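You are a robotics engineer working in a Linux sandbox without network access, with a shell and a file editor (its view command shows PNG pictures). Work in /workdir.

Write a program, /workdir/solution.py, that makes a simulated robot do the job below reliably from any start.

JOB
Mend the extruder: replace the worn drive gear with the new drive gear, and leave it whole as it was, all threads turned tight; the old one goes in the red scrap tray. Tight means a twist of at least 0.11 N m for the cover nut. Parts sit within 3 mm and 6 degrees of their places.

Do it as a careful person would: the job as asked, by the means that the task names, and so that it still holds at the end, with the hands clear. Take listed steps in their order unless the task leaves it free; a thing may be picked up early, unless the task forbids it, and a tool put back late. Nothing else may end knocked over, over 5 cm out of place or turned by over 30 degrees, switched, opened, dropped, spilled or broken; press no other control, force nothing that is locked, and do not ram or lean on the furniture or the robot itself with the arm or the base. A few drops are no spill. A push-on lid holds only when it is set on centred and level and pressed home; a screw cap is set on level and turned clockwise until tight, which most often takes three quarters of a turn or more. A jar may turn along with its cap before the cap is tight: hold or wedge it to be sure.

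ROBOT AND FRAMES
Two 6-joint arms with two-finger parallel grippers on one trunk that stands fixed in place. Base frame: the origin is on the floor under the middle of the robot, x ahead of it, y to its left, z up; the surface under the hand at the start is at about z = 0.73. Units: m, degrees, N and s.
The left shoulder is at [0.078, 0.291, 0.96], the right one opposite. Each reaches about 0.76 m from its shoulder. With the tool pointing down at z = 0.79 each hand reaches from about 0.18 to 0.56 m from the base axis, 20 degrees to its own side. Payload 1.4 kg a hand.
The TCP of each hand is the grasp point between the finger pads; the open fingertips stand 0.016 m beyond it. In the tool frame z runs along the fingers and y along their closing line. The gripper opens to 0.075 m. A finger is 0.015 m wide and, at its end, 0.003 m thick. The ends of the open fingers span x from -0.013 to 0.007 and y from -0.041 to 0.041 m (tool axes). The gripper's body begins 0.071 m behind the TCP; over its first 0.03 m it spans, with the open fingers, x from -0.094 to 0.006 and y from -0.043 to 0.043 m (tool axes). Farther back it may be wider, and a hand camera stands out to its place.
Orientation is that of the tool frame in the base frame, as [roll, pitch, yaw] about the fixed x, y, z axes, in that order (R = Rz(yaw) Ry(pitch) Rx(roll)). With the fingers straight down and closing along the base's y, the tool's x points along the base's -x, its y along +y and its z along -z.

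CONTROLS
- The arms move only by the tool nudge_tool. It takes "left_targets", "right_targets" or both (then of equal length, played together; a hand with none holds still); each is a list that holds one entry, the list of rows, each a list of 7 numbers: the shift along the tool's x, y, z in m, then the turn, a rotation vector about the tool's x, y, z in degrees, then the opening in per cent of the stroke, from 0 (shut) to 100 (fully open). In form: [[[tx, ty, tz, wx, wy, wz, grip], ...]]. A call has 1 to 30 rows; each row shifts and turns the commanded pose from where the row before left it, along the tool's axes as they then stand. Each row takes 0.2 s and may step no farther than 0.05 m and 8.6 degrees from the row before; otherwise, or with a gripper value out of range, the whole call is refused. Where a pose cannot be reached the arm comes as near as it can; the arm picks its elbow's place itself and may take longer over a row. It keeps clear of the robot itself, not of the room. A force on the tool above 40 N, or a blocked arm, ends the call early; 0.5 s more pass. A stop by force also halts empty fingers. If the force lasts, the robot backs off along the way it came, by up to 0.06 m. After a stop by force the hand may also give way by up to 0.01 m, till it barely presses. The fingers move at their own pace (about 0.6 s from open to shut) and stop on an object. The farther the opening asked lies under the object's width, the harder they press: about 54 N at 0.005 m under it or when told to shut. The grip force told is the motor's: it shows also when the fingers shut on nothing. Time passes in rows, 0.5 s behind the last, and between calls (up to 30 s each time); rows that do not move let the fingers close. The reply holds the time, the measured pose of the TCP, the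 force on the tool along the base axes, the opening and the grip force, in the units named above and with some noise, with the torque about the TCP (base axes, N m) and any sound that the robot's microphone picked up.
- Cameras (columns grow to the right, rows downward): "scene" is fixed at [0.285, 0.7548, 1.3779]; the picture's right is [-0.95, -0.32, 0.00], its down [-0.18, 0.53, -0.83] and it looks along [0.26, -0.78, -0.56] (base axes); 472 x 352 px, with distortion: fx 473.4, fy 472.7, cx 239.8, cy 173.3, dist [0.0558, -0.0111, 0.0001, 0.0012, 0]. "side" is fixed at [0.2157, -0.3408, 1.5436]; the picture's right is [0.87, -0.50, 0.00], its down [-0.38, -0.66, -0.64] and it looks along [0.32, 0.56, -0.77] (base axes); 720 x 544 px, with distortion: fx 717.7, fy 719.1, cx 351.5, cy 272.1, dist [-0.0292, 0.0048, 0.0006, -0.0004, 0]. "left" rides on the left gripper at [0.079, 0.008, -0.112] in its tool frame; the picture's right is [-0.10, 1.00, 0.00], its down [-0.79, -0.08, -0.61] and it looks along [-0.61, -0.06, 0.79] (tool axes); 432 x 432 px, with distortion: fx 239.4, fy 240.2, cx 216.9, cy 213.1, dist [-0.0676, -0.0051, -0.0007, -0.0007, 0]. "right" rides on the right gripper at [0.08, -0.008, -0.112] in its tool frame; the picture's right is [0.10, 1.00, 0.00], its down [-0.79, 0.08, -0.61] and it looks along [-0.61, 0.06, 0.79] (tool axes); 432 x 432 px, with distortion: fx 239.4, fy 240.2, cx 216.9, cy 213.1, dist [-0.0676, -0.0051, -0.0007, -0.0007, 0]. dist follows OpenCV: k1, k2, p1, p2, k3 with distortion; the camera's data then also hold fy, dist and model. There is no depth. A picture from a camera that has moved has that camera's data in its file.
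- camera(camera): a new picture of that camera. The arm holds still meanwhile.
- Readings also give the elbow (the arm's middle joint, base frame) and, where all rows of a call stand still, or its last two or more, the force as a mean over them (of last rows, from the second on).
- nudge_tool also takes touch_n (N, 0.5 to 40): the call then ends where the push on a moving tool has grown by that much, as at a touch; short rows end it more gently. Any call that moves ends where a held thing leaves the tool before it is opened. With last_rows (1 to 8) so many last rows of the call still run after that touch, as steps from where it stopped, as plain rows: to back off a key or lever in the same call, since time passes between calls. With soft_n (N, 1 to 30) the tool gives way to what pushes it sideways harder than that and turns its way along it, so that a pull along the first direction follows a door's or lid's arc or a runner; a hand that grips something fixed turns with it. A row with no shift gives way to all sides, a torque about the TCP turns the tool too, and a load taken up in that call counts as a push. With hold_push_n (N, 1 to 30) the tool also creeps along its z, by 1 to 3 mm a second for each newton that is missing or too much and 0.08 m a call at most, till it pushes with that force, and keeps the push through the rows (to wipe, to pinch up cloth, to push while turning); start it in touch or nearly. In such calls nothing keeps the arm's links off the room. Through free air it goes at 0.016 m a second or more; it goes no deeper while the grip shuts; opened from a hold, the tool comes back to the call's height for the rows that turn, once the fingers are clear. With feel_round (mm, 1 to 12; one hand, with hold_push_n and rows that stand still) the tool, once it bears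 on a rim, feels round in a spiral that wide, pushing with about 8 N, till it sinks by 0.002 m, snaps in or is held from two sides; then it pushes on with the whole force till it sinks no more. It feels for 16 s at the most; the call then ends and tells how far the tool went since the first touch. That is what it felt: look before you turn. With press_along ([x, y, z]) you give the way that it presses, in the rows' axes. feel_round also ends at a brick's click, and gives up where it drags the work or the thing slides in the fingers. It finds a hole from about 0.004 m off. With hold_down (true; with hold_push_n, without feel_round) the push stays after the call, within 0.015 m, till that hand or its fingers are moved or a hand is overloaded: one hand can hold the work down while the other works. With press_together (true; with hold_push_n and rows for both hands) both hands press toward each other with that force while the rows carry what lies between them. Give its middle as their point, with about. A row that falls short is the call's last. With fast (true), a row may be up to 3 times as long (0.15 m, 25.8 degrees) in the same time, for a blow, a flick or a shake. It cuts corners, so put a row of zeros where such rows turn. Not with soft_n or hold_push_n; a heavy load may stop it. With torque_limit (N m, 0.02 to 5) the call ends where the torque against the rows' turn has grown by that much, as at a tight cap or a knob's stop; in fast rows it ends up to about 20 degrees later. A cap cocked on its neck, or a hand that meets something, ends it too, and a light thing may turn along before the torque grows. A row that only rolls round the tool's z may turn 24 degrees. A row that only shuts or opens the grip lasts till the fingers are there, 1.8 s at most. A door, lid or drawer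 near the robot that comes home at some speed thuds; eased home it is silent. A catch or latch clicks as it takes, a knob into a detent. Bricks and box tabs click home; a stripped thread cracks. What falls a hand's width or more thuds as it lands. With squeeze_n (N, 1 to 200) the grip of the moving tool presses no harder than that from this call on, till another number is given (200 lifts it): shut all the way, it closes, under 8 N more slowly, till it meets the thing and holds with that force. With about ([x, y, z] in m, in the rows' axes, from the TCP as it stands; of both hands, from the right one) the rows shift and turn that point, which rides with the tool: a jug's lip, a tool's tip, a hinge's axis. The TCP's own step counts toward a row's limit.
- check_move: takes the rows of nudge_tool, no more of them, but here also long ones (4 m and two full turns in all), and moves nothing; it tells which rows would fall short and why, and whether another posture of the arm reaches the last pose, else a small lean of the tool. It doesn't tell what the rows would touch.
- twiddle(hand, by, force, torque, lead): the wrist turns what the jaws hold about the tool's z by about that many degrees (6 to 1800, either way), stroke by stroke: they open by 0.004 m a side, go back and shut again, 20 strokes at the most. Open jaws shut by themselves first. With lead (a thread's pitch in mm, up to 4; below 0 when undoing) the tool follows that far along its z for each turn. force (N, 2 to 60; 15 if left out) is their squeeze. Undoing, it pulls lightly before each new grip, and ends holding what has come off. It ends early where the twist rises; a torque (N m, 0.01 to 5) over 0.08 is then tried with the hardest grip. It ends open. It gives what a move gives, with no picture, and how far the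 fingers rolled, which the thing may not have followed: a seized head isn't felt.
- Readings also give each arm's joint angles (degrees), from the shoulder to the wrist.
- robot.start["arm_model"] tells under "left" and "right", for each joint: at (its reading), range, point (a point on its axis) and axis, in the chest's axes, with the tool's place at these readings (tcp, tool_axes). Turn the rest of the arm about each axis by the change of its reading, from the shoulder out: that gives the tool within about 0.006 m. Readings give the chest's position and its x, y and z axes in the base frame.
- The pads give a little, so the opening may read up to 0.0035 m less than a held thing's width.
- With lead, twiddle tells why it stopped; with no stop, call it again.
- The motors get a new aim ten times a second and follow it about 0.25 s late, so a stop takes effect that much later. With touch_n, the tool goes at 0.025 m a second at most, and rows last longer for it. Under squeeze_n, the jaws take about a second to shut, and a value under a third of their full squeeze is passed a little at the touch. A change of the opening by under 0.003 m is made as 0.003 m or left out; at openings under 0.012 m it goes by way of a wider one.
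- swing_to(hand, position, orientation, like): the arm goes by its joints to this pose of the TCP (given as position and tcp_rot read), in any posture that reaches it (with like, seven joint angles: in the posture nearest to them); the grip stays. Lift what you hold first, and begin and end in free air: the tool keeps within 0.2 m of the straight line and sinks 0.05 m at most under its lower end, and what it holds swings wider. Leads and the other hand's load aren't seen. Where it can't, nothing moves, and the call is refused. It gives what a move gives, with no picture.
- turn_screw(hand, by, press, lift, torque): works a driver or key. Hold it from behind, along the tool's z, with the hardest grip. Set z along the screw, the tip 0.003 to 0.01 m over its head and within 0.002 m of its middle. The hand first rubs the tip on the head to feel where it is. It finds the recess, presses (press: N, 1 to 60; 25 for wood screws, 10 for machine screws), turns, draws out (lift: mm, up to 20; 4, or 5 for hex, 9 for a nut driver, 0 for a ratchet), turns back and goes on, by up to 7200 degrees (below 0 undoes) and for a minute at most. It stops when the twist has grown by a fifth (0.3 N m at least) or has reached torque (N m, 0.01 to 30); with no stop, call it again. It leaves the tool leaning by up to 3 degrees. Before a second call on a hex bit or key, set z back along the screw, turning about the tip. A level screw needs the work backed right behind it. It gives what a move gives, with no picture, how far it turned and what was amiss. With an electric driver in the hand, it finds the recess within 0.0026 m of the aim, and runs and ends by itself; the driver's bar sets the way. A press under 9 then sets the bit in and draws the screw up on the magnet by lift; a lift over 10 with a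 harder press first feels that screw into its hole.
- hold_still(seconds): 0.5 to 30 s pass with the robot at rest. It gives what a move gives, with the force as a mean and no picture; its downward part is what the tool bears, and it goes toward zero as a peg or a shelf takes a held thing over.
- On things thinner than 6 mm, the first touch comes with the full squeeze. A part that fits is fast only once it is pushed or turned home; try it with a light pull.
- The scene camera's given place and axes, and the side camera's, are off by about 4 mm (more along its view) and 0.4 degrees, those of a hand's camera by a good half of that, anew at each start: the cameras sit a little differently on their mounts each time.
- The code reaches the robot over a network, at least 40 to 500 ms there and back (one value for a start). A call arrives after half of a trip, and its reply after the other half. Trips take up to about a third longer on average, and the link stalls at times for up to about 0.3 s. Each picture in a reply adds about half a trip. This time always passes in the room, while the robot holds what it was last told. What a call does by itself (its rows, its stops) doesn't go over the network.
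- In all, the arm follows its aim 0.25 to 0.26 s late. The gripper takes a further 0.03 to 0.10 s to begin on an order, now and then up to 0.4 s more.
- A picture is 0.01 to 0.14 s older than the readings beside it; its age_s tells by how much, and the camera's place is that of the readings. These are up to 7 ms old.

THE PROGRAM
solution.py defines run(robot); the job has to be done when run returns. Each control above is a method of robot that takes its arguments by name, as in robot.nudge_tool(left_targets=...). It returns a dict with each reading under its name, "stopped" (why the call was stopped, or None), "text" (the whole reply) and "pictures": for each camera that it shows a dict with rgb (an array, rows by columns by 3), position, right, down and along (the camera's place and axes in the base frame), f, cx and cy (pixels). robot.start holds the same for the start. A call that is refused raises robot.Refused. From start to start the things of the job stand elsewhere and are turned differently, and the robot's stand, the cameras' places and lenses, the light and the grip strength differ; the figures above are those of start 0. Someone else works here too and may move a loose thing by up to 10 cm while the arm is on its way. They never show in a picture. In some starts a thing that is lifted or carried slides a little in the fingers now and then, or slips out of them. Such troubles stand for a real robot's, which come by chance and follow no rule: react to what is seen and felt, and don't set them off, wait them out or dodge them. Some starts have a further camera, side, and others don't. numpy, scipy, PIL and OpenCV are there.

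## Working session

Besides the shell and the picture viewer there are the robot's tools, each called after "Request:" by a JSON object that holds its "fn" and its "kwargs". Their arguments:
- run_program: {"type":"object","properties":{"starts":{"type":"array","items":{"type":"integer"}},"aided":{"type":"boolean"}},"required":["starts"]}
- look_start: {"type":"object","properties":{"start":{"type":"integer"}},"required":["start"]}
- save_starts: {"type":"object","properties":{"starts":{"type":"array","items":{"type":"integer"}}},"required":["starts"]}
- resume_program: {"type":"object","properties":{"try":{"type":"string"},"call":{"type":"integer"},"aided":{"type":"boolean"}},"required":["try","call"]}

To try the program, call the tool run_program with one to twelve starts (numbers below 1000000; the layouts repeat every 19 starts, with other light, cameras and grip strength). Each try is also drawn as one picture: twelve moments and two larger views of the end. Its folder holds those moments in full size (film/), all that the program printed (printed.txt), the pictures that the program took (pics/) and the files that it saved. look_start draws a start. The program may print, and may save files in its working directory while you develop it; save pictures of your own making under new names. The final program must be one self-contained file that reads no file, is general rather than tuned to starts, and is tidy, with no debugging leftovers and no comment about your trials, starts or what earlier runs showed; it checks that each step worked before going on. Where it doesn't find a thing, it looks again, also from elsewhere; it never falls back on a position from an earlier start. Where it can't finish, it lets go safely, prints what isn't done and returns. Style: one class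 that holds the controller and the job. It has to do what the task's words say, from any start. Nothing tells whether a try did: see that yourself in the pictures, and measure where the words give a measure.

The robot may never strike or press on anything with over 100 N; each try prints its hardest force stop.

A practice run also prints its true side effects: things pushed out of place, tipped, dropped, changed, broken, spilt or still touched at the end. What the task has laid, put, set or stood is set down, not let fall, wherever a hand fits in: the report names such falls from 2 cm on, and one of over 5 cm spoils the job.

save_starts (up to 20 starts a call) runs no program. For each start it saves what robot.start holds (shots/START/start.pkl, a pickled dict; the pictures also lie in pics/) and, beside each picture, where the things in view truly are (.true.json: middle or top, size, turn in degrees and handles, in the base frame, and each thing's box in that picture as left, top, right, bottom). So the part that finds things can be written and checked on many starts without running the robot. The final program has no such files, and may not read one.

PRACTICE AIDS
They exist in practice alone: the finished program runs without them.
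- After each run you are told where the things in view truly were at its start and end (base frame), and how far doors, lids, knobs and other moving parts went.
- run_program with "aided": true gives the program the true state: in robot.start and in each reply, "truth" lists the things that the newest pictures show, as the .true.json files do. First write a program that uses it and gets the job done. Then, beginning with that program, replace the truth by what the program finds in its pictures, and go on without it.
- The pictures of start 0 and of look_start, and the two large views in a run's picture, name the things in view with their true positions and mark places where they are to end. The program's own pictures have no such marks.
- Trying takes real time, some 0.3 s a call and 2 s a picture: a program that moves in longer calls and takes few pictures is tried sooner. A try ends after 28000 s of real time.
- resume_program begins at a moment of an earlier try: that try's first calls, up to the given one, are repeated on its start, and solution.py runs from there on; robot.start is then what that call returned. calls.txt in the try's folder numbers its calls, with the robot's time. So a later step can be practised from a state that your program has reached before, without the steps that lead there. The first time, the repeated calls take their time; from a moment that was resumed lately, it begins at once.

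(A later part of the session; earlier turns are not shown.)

```bash
cd /workdir && ls && wc -l mender.py harness.py && sed -n 1,480p mender.py
```

```text
F.sed
__pycache__
build.py
core.py
dev.py
devj.py
e2.py
e3.py
ed.py
edit1.py
harness.py
kin.py
lg.py
m1.py
mender.py
mender_v1.py
mont.py
off.py
pics
runs
shots
show.py
sm.py
solution.py
start0
t1.py
t10.py
t11.py
t12.py
t13.py
t14.py
t15.py
t16.py
t2.py
t3.py
t4.py
t5.py
t6.py
t7.py
t8.py
t9.py
tail.py
tr.sh
u1.py
u10.py
u11.py
u12.py
u2.py
u3.py
u4.py
u5.py
u6.py
u7.py
u8.py
u9.py
v1.py
v2.py
vis.py
 1383 mender.py
  111 harness.py
 1494 total
"""Replaces the extruder's worn drive gear, with the left arm and the camera on its hand.

Poses are 4 x 4 matrices, lengths millimetres. The extruder's own frame lies on the motor shaft, at the
cover's underside, with y along the cover. A part's own frame lies in the middle of its underside.
"""
from itertools import chain, product
from types import SimpleNamespace

import cv2
import numpy as np
from scipy.optimize import least_squares
from scipy.spatial import ConvexHull
from scipy.spatial.transform import Rotation


def frame(rotation=np.eye(3), place=(0, 0, 0)):
    pose = np.eye(4)
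    pose[:3, :3], pose[:3, 3] = rotation, place
    return pose


def shift(x, y, z):
    return frame(place=(x, y, z))


def up(z):
    return shift(0, 0, z)


def turn(vector):
    return Rotation.from_rotvec(vector).as_matrix()


def unturn(rotation):
    return Rotation.from_matrix(rotation).as_rotvec()


def spin(degrees, axis=2):
    return frame(turn(np.eye(3)[axis] * np.radians(degrees)))


def inv(pose):
    return frame(pose[:3, :3].T, -pose[:3, :3].T @ pose[:3, 3])


def carry(pose, points):
    return np.asarray(points) @ pose[:3, :3].T + pose[:3, 3]


def square(matrix):
    """The rotation nearest to a rounded one."""
    u, _, v = np.linalg.svd(matrix)
    return u @ v


def bump(pose, step):
    return pose @ frame(turn(step[3:]), step[:3])


def gap(a, b):
    """The shift and the rotation vector that lead from pose b to pose a."""
    return np.r_[a[:3, 3] - b[:3, 3], unturn(a[:3, :3] @ b[:3, :3].T)]


def bridge(pose, step):
    """The pose that lies such a gap away."""
    return frame(turn(step[3:]) @ pose[:3, :3], pose[:3, 3] + step[:3])


def yaw_of(pose):
    """The heading of a part, or of the hand: the y axis of either is level."""
    return np.degrees(np.arctan2(-pose[0, 1], pose[1, 1]))


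def tilt_of(pose):
    return np.degrees(np.arccos(np.clip(pose[2, 2], -1, 1)))


def level(pose):
    return frame(place=pose[:3, 3]) @ spin(yaw_of(pose))


def hand(yaw, lean=20):
    """The tool with its fingertips under a grasp point, leaning back. At 20 degrees the fingers' wedge points down."""
    back = 15.5 * np.sin(np.radians(lean)) - 2 * np.cos(np.radians(lean))
    return spin(yaw) @ shift(-back, 0, 0) @ spin(-lean, 1) @ frame(np.diag([-1.0, 1, -1]))


def box(middle, size):
    return 'box', np.array(middle, float), np.array(size) / 2


def drum(x, y, foot, top, radius, kind='drum'):
    return kind, np.array([x, y, (foot + top) / 2]), np.array([radius, radius, (top - foot) / 2])


# The extruder and what it stands on.
BODY = [box((0, 0, -20), (46.8, 88.5, 6)), drum(0, 0, -17, 21, 2.5)] + [
    shape for y in (-35, 35) for shape in (drum(0, y, -17, 0, 6.95), drum(0, y, 0, 13.6, 2.5))]
FILAMENT_PATH = [drum(0, -16.5, -11, -5.1, 6.7)] + [
    shape for k in (-1, 1) for shape in (box((k * 19.9, -13.6, -10), (8, 10, 14)), box((k * 28.3, -13.6, -9), (8.8, 5.4, 5.4)))]
GEAR = [drum(0, 0, 0, 16, 7.5), drum(0, 0, 15.99, 16, 2.8), drum(0, 0, 0, 0.01, 2.8)]
COVER = [box((0, 0, 4), (44, 90, 8))]
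NUT = [drum(0, 0, 0, 14, 11.5, 'ribbed')]
WHEEL = [drum(0, 0, 0, 13, 15.2, 'ribbed')]
MOTOR = box((0, 0, -42), (60, 60, 38))
BULK = box((0, 0, -17), (68, 92, 88))
BOARD = box((10, 0, -65.5), (240, 560, 9))
BOARD_Z, TABLE_Z, TRAVEL_Z = -61, -70, 72
TABLE_IN_BASE = 730
THREAD_LENGTH, THREAD_TURN, TIGHT = 4.5, 2100, 0.3

# Hue from and to, saturation from and to.
COLOURS = {'blue': (200, 245, 0.4, 1), 'orange': (14, 42, 0.56, 1), 'brass': (33, 62, 0.56, 1), 'red': (-14, 11, 0.5, 1),
           'steel': (0, 360, 0, 0.3), 'dull steel': (0, 360, 0, 0.5)}

# The arm and its hand.
JOINTS = [0, 1, 3, 4, 5, 6]
DITHER = np.radians([0.42, 1.0, -1.0, 0.85, 0.5, 0.7])
STIFFNESS = np.array([75, 75, 75, 14, 10, 10]) * 1e3
FINGER_EDGES = [[(7, 2.44, 15), (7, 7.42, -12.84), (7, 22.94, -50)],
                [(-4.45, 0.09, 14), (-16.72, 0.05, 0), (-40.6, 1.76, -26)],
                [(7, 1, 13.9), (7, 2.2, 13.9)]]
FINGER_SECTIONS = [[(7, 0, 15), (7, 2.6, 15), (-3, 0, 16), (-3, 2.6, 16)],
                   [(7, 0, -13), (7, 7.5, -13), (-29, 0, -13), (-29, 7.5, -13)],
                   [(7, 0, -62), (7, 27, -56), (-75, 0, -62), (-75, 24, -62)]]
PALM = box((-44, 0, -110), (102, 130, 102))
CAMERA = box((80, 8, -118), (44, 44, 44))


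class ExtruderRepair:
    """Moves the soft arm by what the hand camera sees. A lost part raises LookupError, a dead end RuntimeError."""

    def __init__(self, robot):
        self.robot = robot
        self.last = start = robot.start
        chest = frame(square(np.array(start['chest axes']).T), np.array(start['chest position']) * 1e3)
        model = start['arm_model']['left']
        axes = np.array(model['axis'])[JOINTS] @ chest[:3, :3].T
        self.arm = SimpleNamespace(
            zero=np.radians(model['at'])[JOINTS], limits=np.radians(model['range'])[JOINTS].T,
            points=carry(chest, np.array(model['point'])[JOINTS] * 1e3), axes=axes / np.linalg.norm(axes, axis=1)[:, None],
            tool=chest @ frame(square(np.array(model['tool_axes']).T), np.array(model['tcp']) * 1e3))
        self.aim = {side: self.read(side) for side in ('left', 'right')}
        self.opening = 75.0
        self.offsets = np.zeros(6)  # true joint angles less the read ones
        self.fingers = np.eye(4)  # the true TCP in the frame of the modelled one
        self.rest = np.zeros(6)  # the gap that these two left at the last look
        self.doubt = 0.5  # how far the next resting pose may correct the aim, which a stop leaves unsure
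        self.given_mount = inv(self.read()) @ self.camera_pose(start['pictures']['left'])
        self.mount = self.find_mount(start['pictures']['left'])
        self.fixed_cameras = [name for name in ('scene', 'side') if name in start['pictures']]
        self.extruder = self.tray = self.holding = None
        self.path_shapes = []

        def part(name, shapes, width, colour, hold, seat, pin, yaws=(), place='seat'):
            """hold: the TCP over its underside. pin: the top of its pin. yaws: the hand's at its seat.

            place is one of seat, hand, loose, tray and lost; rise is its height over the seat while on its pin.
            """
            return SimpleNamespace(name=name, shapes=shapes, width=width, colour=colour, hold=hold, seat=seat, yaws=yaws,
                                   entry=pin - seat[2, 3], place=place, rise=0.0, pose=None, held=None, trust=0,
                                   grounded=False, sized=False, spot=None, quality=0)

        self.wheel = part('feed wheel', WHEEL, 30, 'blue', 19.5, up(12), 21.5, (-55, 55, -125, 125))
        self.nuts = [part(f'cover nut {k + 1}', NUT, 23, 'steel', 20, shift(0, y, 8), 14.5) for k, y in enumerate((35, -35))]
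        self.cover = part('cover', COVER, 44, 'orange', 17.8, up(0), 21.5, (-90, 90))
        self.worn = part('worn gear', GEAR, 15, 'dull steel', 25.5, up(-17), 21.5, (-90, 90))
        self.gear = part('new gear', GEAR, 15, 'brass', 25.5, up(-17), 21.5, (-90, 90), 'lost')
        self.parts = [self.gear, self.worn, self.cover, *self.nuts, self.wheel]
        self.steps = ([('survey', None)] + [('take_off', p) for p in (self.wheel, *self.nuts, self.cover)]
                      + [('scrap', self.worn)] + [('put_on', p) for p in (self.gear, self.cover, *self.nuts, self.wheel)])

    # ------------------------------------------------------------------ kinematics

    def read(self, side='left'):
        rotation = Rotation.from_euler('xyz', self.last[side + '_tcp_rot'], degrees=True).as_matrix()
        return frame(rotation, np.array(self.last[side + '_position']) * 1e3)

    def forward(self, angles):
        """The tool's pose and Jacobian."""
        pose, points, axes = np.eye(4), [], []
        for point, axis, rotation in zip(self.arm.points, self.arm.axes, turn(self.arm.axes * (angles - self.arm.zero)[:, None])):
            points.append(carry(pose, point))
            axes.append(pose[:3, :3] @ axis)
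            pose = pose @ frame(rotation, point - rotation @ point)
        pose = pose @ self.arm.tool
        return pose, np.vstack([np.cross(axes, pose[:3, 3] - points).T, np.transpose(axes)])

    def fk(self, angles):
        return self.forward(angles)[0]

    def ik(self, pose):
        way = pose[:2, 3] - self.arm.points[0, :2]
        angles = np.radians([-self.heading(way), 40, 70, 50, 90, 0])
        scale = np.array([1e-3] * 3 + [1] * 3)
        for _ in range(40):
            now, jacobian = self.forward(angles)
            error, jacobian = gap(pose, now) * scale, jacobian * scale[:, None]
            if np.abs(error).max() < 1e-6:
                break
            step = np.linalg.solve(jacobian.T @ jacobian + 1e-5 * np.eye(6), jacobian.T @ error)
            angles = angles + step * min(1, 0.4 / np.abs(step).max())
        return angles

    @staticmethod
    def heading(way):
        return np.degrees(np.arctan2(way[1], way[0]))

    def reaches(self, pose, spare=22):
        """Whether the arm gets there, with the elbow bent by spare degrees at least."""
        pose = pose @ inv(self.fingers)
        angles = self.ik(pose)
        low, high = self.arm.limits + self.offsets + np.radians([[4], [-4]])
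        return (np.abs(gap(pose, self.fk(angles))).max() < 0.01 and angles[2] > np.radians(spare)
                and (angles > low).all() and (angles < high).all())

    def tool(self, angles=None):
        """Where the tool truly is, now or at these read joint angles."""
        angles = self.ik(self.read()) if angles is None else angles
        return bridge(self.fk(angles + self.offsets) @ self.fingers, self.rest)

    # ------------------------------------------------------------------ moving

    def order(self, pose, push=0.0, dither=0.0):
        """The command that brings the tool to pose and has it push straight down there with so many newtons."""
        angles = self.ik(bridge(pose, -self.rest) @ inv(self.fingers))
        yielding = -push * self.forward(angles)[1][2] / STIFFNESS
        low, high = self.arm.limits + np.radians([[2], [-2]])
        return self.fk(np.clip(angles - self.offsets + yielding + DITHER * dither, low, high))

    def send(self, commands, side='left', **options):
        """Plays commanded poses, a row each; a number is a row that sets the opening. False where it was stopped."""
        for first in range(0, len(commands), 30):
            rows, aim = [], self.aim[side]
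            for command in commands[first:first + 30]:
                if np.isscalar(command):
                    self.opening, command = float(np.clip(command, 0, 75)), aim
                step = inv(aim) @ command
                slide, twist = step[:3, 3].round(1), np.degrees(unturn(step[:3, :3])).round(2)
                aim = aim @ frame(turn(np.radians(twist)), slide)
                rows.append([*map(float, (slide / 1e3).round(4)), *map(float, twist), self.opening / 0.75])
            fast = any(np.linalg.norm(row[:3]) > 0.0499 or np.linalg.norm(row[3:6]) > 8.55 for row in rows)
            self.last = self.robot.nudge_tool(**{side + '_targets': [rows]}, **options, **({'fast': True} if fast else {}))
            stopped = self.last['stopped'] or 'out of reach' in self.last['text']
            self.aim[side], self.doubt = (self.read(side), 1.0) if stopped else (aim, self.doubt)
            if self.holding and ('left the tool' in self.last['text'] or not self.grips(self.holding)):
                self.lose(self.holding, self.tool() @ self.holding.held)
            if stopped:
                return False
        return True

    def lose(self, part, pose):
        part.place, part.pose, part.grounded, self.holding = 'lost', pose, False, None
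        raise LookupError(f'the {part.name} is not where it should be')

    def grips(self, part):
        return -4 < self.last['left_width'] * 1e3 - part.width < 2

    def line(self, a, b, step=25.0):
        """Poses from a to b, step apart."""
        way = gap(b, a)
        count = int(np.ceil(max(np.linalg.norm(way[:3]) / step, np.degrees(np.linalg.norm(way[3:])) / 7.5, 1)))
        return [bridge(a, way * t) for t in np.linspace(0, 1, count + 1)[1:]]

    def shaken(self, pose, push=0.0, rows=10, size=1.0):
        """A fading dither about the pose, which leaves no joint stuck to one side."""
        return [self.order(pose, push, size * (1 - k / rows) * (-1) ** k) for k in range(rows + 1)]

    def settle(self, pose, before=()):
        """Goes to a pose in free air. False where it was stopped."""
        commands = list(before) or self.line(self.aim['left'], self.order(pose), 12)
        if not self.send(commands + self.shaken(pose)):
            return False
        self.aim['left'] = bridge(self.aim['left'], self.doubt * gap(self.read(), self.aim['left']))
        self.doubt = max(0.15, self.doubt / (1 + self.doubt))
        return True

    def glide(self, pose, step=2.0, push=0.0):
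        """Creeps along a straight line, under dither so that the tool gives way to what guides it."""
        path = self.line(self.tool(), pose, step)
        commands = [self.order(p, push * (k + 1) / len(path), 0.7 * (-1) ** (len(path) - k)) for k, p in enumerate(path)]
        self.send(commands + self.shaken(pose, push, 6, 0.7))

    def raised(self, pose):
        """The pose over this one that is clear of all things."""
        height = TRAVEL_Z + (TABLE_IN_BASE - TABLE_Z if self.extruder is None else self.extruder[2, 3])
        return up(max(height - pose[2, 3], 0)) @ pose

    def route(self, pose, opening):
        """The commands that rise over everything, cross, and come down on pose."""
        start = self.tool()
        if np.hypot(*gap(pose, start)[:2]) < 12 and np.linalg.norm(gap(pose, start)[3:]) < 0.15:
            a, b = (up(max(start[2, 3], pose[2, 3]) - p[2, 3]) @ p for p in (start, pose))
        else:
            self.rest = np.zeros(6)
            start = self.tool()
            a, b = self.raised(start), self.raised(pose)
        first, final = self.ik(a), self.ik(b)
        count = int(np.ceil(max(np.linalg.norm(gap(a, b)[:3]) / 35, np.degrees(np.abs(final - first)).max() / 12, 1)))
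        across = [frame(self.fk(first + (final - first) * t)[:3, :3], a[:3, 3] + (b - a)[:3, 3] * t)
                  for t in np.linspace(0, 1, count + 1)[1:]]
        commands = self.line(self.aim['left'], self.order(start), 30)[:-1]
        commands += [self.order(p) for p in self.line(start, a, 18) + [a] + across + [b]]
        commands += [] if opening is None else [opening]
        return commands + [self.order(p) for p in self.line(b, pose, 15)]

    def travel(self, pose, opening=None, exactly=True):
        for _ in range(3):
            commands = self.route(pose, opening)
            if self.settle(pose, commands) if exactly else self.send(commands):
                return
        raise RuntimeError('the arm does not get through')

    def park_right_arm(self):
        rest = shift(270, -360, 960) @ hand(0, 0)
        self.send(self.line(self.aim['right'], rest, 40), 'right')

    # ------------------------------------------------------------------ outlines in pictures

    @staticmethod
    def camera_pose(picture):
        return frame(square(np.array([picture['right'], picture['down'], picture['along']]).T), np.array(picture['position']) * 1e3)

    @staticmethod
    def project(picture, points):
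        k1, k2, p1, p2, k3 = picture.get('dist', np.zeros(5))
        depth = np.maximum(points[..., 2], 0.1)
        x, y = points[..., 0] / depth, points[..., 1] / depth
        r = np.minimum(x * x + y * y, 2.5)
        d = 1 + r * (k1 + r * (k2 + r * k3))
        return np.stack([picture['f'] * (x * d + 2 * p1 * x * y + p2 * (r + 2 * x * x)) + picture['cx'],
                         picture.get('fy', picture['f']) * (y * d + p1 * (r + 2 * y * y) + 2 * p2 * x * y) + picture['cy']], -1)

    @staticmethod
    def rays(picture, pixels):
        lens = np.array([[picture['f'], 0, picture['cx']], [0, picture.get('fy', picture['f']), picture['cy']], [0, 0, 1]])
        flat = cv2.undistortPoints(np.asarray(pixels, float).reshape(-1, 1, 2), lens, np.array(picture.get('dist', np.zeros(5)), float))
        return np.c_[flat.reshape(-1, 2), np.ones(len(flat))]

    def on_plane(self, picture, pixels, height):
        """Where the pixels' rays meet a level plane."""
        eye = picture['eye']
        rays = self.rays(picture, pixels) @ eye[:3, :3].T
        return eye[:3, 3] + rays * ((height - eye[2, 3]) / np.minimum(rays[:, 2], -0.05))[:, None]

    @staticmethod
    def outline(shape, eye, step):
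        """Points on the edges that a shape shows to the eye, and the edges' directions there."""
        kind, middle, half = shape
        if kind == 'edge':
            way = half - middle
            count = max(3, int(np.linalg.norm(way) / step))
            return middle + way * np.linspace(0.08, 0.92, count)[:, None], np.tile(way / np.linalg.norm(way), (count, 1))
        eye, points, ways = eye - middle, [], []

        def straight(base, axis, trim):
            along = np.linspace(-1, 1, max(2, int(2 * half[axis] / step))) * max(half[axis] - trim, half[axis] * 0.3)
            points.append(base + np.outer(along, np.eye(3)[axis]))
            ways.append(np.tile(np.eye(3)[axis], (len(along), 1)))

        if kind == 'box':
            for a in range(3):
                for signs in ((1, 1), (1, -1), (-1, 1), (-1, -1)):
                    corner = np.insert(np.array(signs, float), a, 0)
                    if (eye * corner > half).any():
                        straight(corner * half, a, 1.8)
        else:
            count = 72 if kind == 'ribbed' else max(12, int(2 * np.pi * half[0] / step))
            angle = (np.arange(count) + 0.5) * 2 * np.pi / count
            out = np.c_[np.cos(angle), np.sin(angle), 0 * angle]
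            depth = 0.052 * half[0] * (kind == 'ribbed')
            radius = half[0] - depth * (1.45 - np.cos(12 * angle))
            along = np.cross([0, 0, 1], out) * radius[:, None] - out * (8 * depth * np.sin(12 * angle))[:, None]
            for k in (-1, 1):
                seen = (out @ eye > half[0] + 0.3 * np.hypot(*eye[:2]) * (depth > 0)) | (eye[2] * k > half[2])
                points.append((out * radius[:, None] + [0, 0, k * half[2]])[seen])
                ways.append((along / np.linalg.norm(along, axis=1)[:, None])[seen])
                side = np.arctan2(eye[1], eye[0]) + k * np.arccos(min(1, half[0] / np.hypot(*eye[:2])))
                out_side = np.array([np.cos(side), np.sin(side), 0])
                straight(out_side * (out @ out_side * radius).max() if depth else out_side * half[0], 2, 1)
        return np.vstack(points) + middle, np.vstack(ways)

    @staticmethod
    def hides(shape, eye, points, grow):
        """Which points lie behind a shape, seen from the eye."""
        kind, middle, half = shape
        if kind == 'edge':
            return np.zeros(len(points), bool)
        ways = np.where(np.abs(points - eye) < 1e-9, 1e-9, points - eye)
        if kind == 'hull':
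            slope = ways @ middle.T
            cross = (grow - middle @ eye - half) / np.where(np.abs(slope) < 1e-9, 1e-9, slope)
            enter, leave = np.where(slope < 0, cross, -9).max(1), np.where(slope >= 0, cross, 9).min(1)
        else:
            eye, half = eye - middle, half + grow
            near, far = np.sort([(-half - eye) / ways, (half - eye) / ways], axis=0)
            enter, leave = near.max(1), far.min(1)
            if kind != 'box':
                a, b = (ways[:, :2] ** 2).sum(1), ways[:, :2] @ eye[:2]
                root = b * b - a * (eye[:2] @ eye[:2] - half[0] ** 2)
                enter = np.maximum((-b - np.sqrt(np.abs(root))) / a, near[:, 2])
                leave = np.where(root > 0, np.minimum((-b + np.sqrt(np.abs(root))) / a, far[:, 2]), -1)
        return (enter < leave) & (leave > 0) & (enter < 0.999 - 2.5 * grow / np.linalg.norm(ways, axis=1))

    @staticmethod
    def finger_corners(width):
        return [(np.array(a + b) + [0, width / 2, 0]) * [1, k, 1] for k in (-1, 1) for a, b in zip(FINGER_SECTIONS, FINGER_SECTIONS[1:])]

    def hidden(self, things, points, grow=1.0):
        """Which points lie behind any of the things: pairs of a pose and shapes, all in the camera's frame."""
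        behind = np.zeros(len(points), bool)
        for pose, shapes in things:
            for shape in shapes:
                behind |= self.hides(shape, inv(pose)[:3, 3], carry(inv(pose), points), grow)
        return behind

    def visible_edges(self, pose, shapes, things, step):
        eye = inv(pose)[:3, 3]
        outlines = [self.outline(shape, eye, step) for shape in shapes]
        points, ways = (np.vstack(x) for x in zip(*outlines))
        owner = np.repeat(np.arange(len(shapes)), [len(o[0]) for o in outlines])
        seen = ~self.hidden(things, carry(pose, points))
        for k, shape in enumerate(shapes):
            seen &= ~(self.hides(shape, eye, points, 0.5) & (owner != k))
        return points[seen], ways[seen]

    def edges_in_picture(self, picture, pose, points, ways):
        """The points' pixels, the unit normals of their edges, and which of them lie in the picture."""
        points = carry(pose, points)
        pixels = self.project(picture, points)
        along = self.project(picture, points + ways @ pose[:3, :3].T * 0.1) - pixels
        normals = along[:, ::-1] * [1, -1] / (np.linalg.norm(along, axis=1)[:, None] + 1e-12)
        inside = (pixels > 3).all(1) & (pixels < np.array(picture['rgb'].shape[1::-1]) - 4).all(1)
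        return pixels, normals, inside & (points[:, 2] > 20) & ((points[:, :2] ** 2).sum(1) < 2.4 * points[:, 2] ** 2)

    @staticmethod
    def nearest_edges(picture, pixels, normals, reach):
        """The picture's edge across each pixel and its weight. Its exact place is found in linear light."""
        steps = np.arange(-reach - 1.5, reach + 1.51, 0.5)
        image, profiles = picture['rgb'].astype(np.float32), []
        for aside in (-1, 0, 1):
            grid = (pixels[:, None] + normals[:, None] * steps[:, None] + normals[:, None, ::-1] * [-aside, aside]).astype(np.float32)
            profiles.append(cv2.remap(image, grid[..., 0], grid[..., 1], cv2.INTER_CUBIC, borderMode=cv2.BORDER_REPLICATE))
        profile, askew = np.mean(profiles, 0), np.linalg.norm(profiles[2] - profiles[0], axis=2)[:, 2:-2]
        steps, rows = steps[2:-2], np.arange(len(pixels))
        slope = np.linalg.norm(profile[:, 4:] - profile[:, :-4], axis=2)
        peak = (slope[:, 1:-1] >= slope[:, :-2]) & (slope[:, 1:-1] > slope[:, 2:])
        score = peak * np.minimum(slope[:, 1:-1], 60) * np.exp(-(steps[1:-1] / reach) ** 2)
        best = score.argmax(1) + 1
        weight = np.minimum(slope[rows, best], 60) / 60 * (peak.any(1) & (slope[rows, best] > np.maximum(10, 1.1 * askew[rows, best])))
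        slope = np.linalg.norm(profile[:, 4:] ** 2 - profile[:, :-4] ** 2, axis=2)
        best = np.clip(best + np.argmax([slope[rows, best + k] for k in (-1, 0, 1)], 0) - 1, 1, len(steps) - 2)
        a, b, c = (slope[rows, best + k] for k in (-1, 0, 1))
        across = steps[best] + np.clip(0.25 * (a - c) / np.minimum(a - 2 * b + c, -1e-6), -0.4, 0.4)
        return pixels + normals * across[:, None], weight

    def slide_to_match(self, picture, pose, shapes, things, reach):
        """Shifts a pose across the view by up to reach pixels, to where its outline meets most edges."""
        if 'edges' not in picture:
            image = cv2.GaussianBlur(picture['rgb'].astype(np.float32), (0, 0), 0.8)
            dx, dy = cv2.Sobel(image, cv2.CV_32F, 1, 0) / 4, cv2.Sobel(image, cv2.CV_32F, 0, 1) / 4
            slopes = [np.linalg.norm(dx * np.cos(a) + dy * np.sin(a), axis=2) for a in np.arange(8) * np.pi / 8]
            picture['edges'] = [cv2.GaussianBlur(np.clip(slopes[k] - slopes[k - 4], 0, 40), (0, 0), 1.0) for k in range(8)]
        points, ways = self.visible_edges(pose, shapes, things, 2)
        pixels, normals, inside = self.edges_in_picture(picture, pose, points, ways)
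        if not inside.any():
            return pose
        maps = [np.pad(edges, reach, constant_values=8) for edges in picture['edges']]
        kinds = np.round(np.arctan2(normals[inside, 1], normals[inside, 0]) * 8 / np.pi).astype(int) % 8
        score = sum(maps[k][y:y + 2 * reach + 1, x:x + 2 * reach + 1] for (x, y), k in zip(pixels[inside].round().astype(int), kinds))
        best = np.array(np.unravel_index(score.argmax(), score.shape))[::-1] - reach
        middle = carry(pose, points[inside]).mean(0)
        ray = self.rays(picture, self.project(picture, middle) + best)[0]
        return frame(place=ray * np.linalg.norm(middle) / np.linalg.norm(ray) - middle) @ pose

    def fit(self, picture, pose, shapes, things, freedom, expected=None, reaches=(4, 3, 2, 2, 2), step=1.5):
        """Fits a pose in the camera's frame to the picture's edges. Returns it, and the share of its outline that fits.

        freedom is how far it is likely to lie from the expected pose: mm along its axes, then degrees about them.
```

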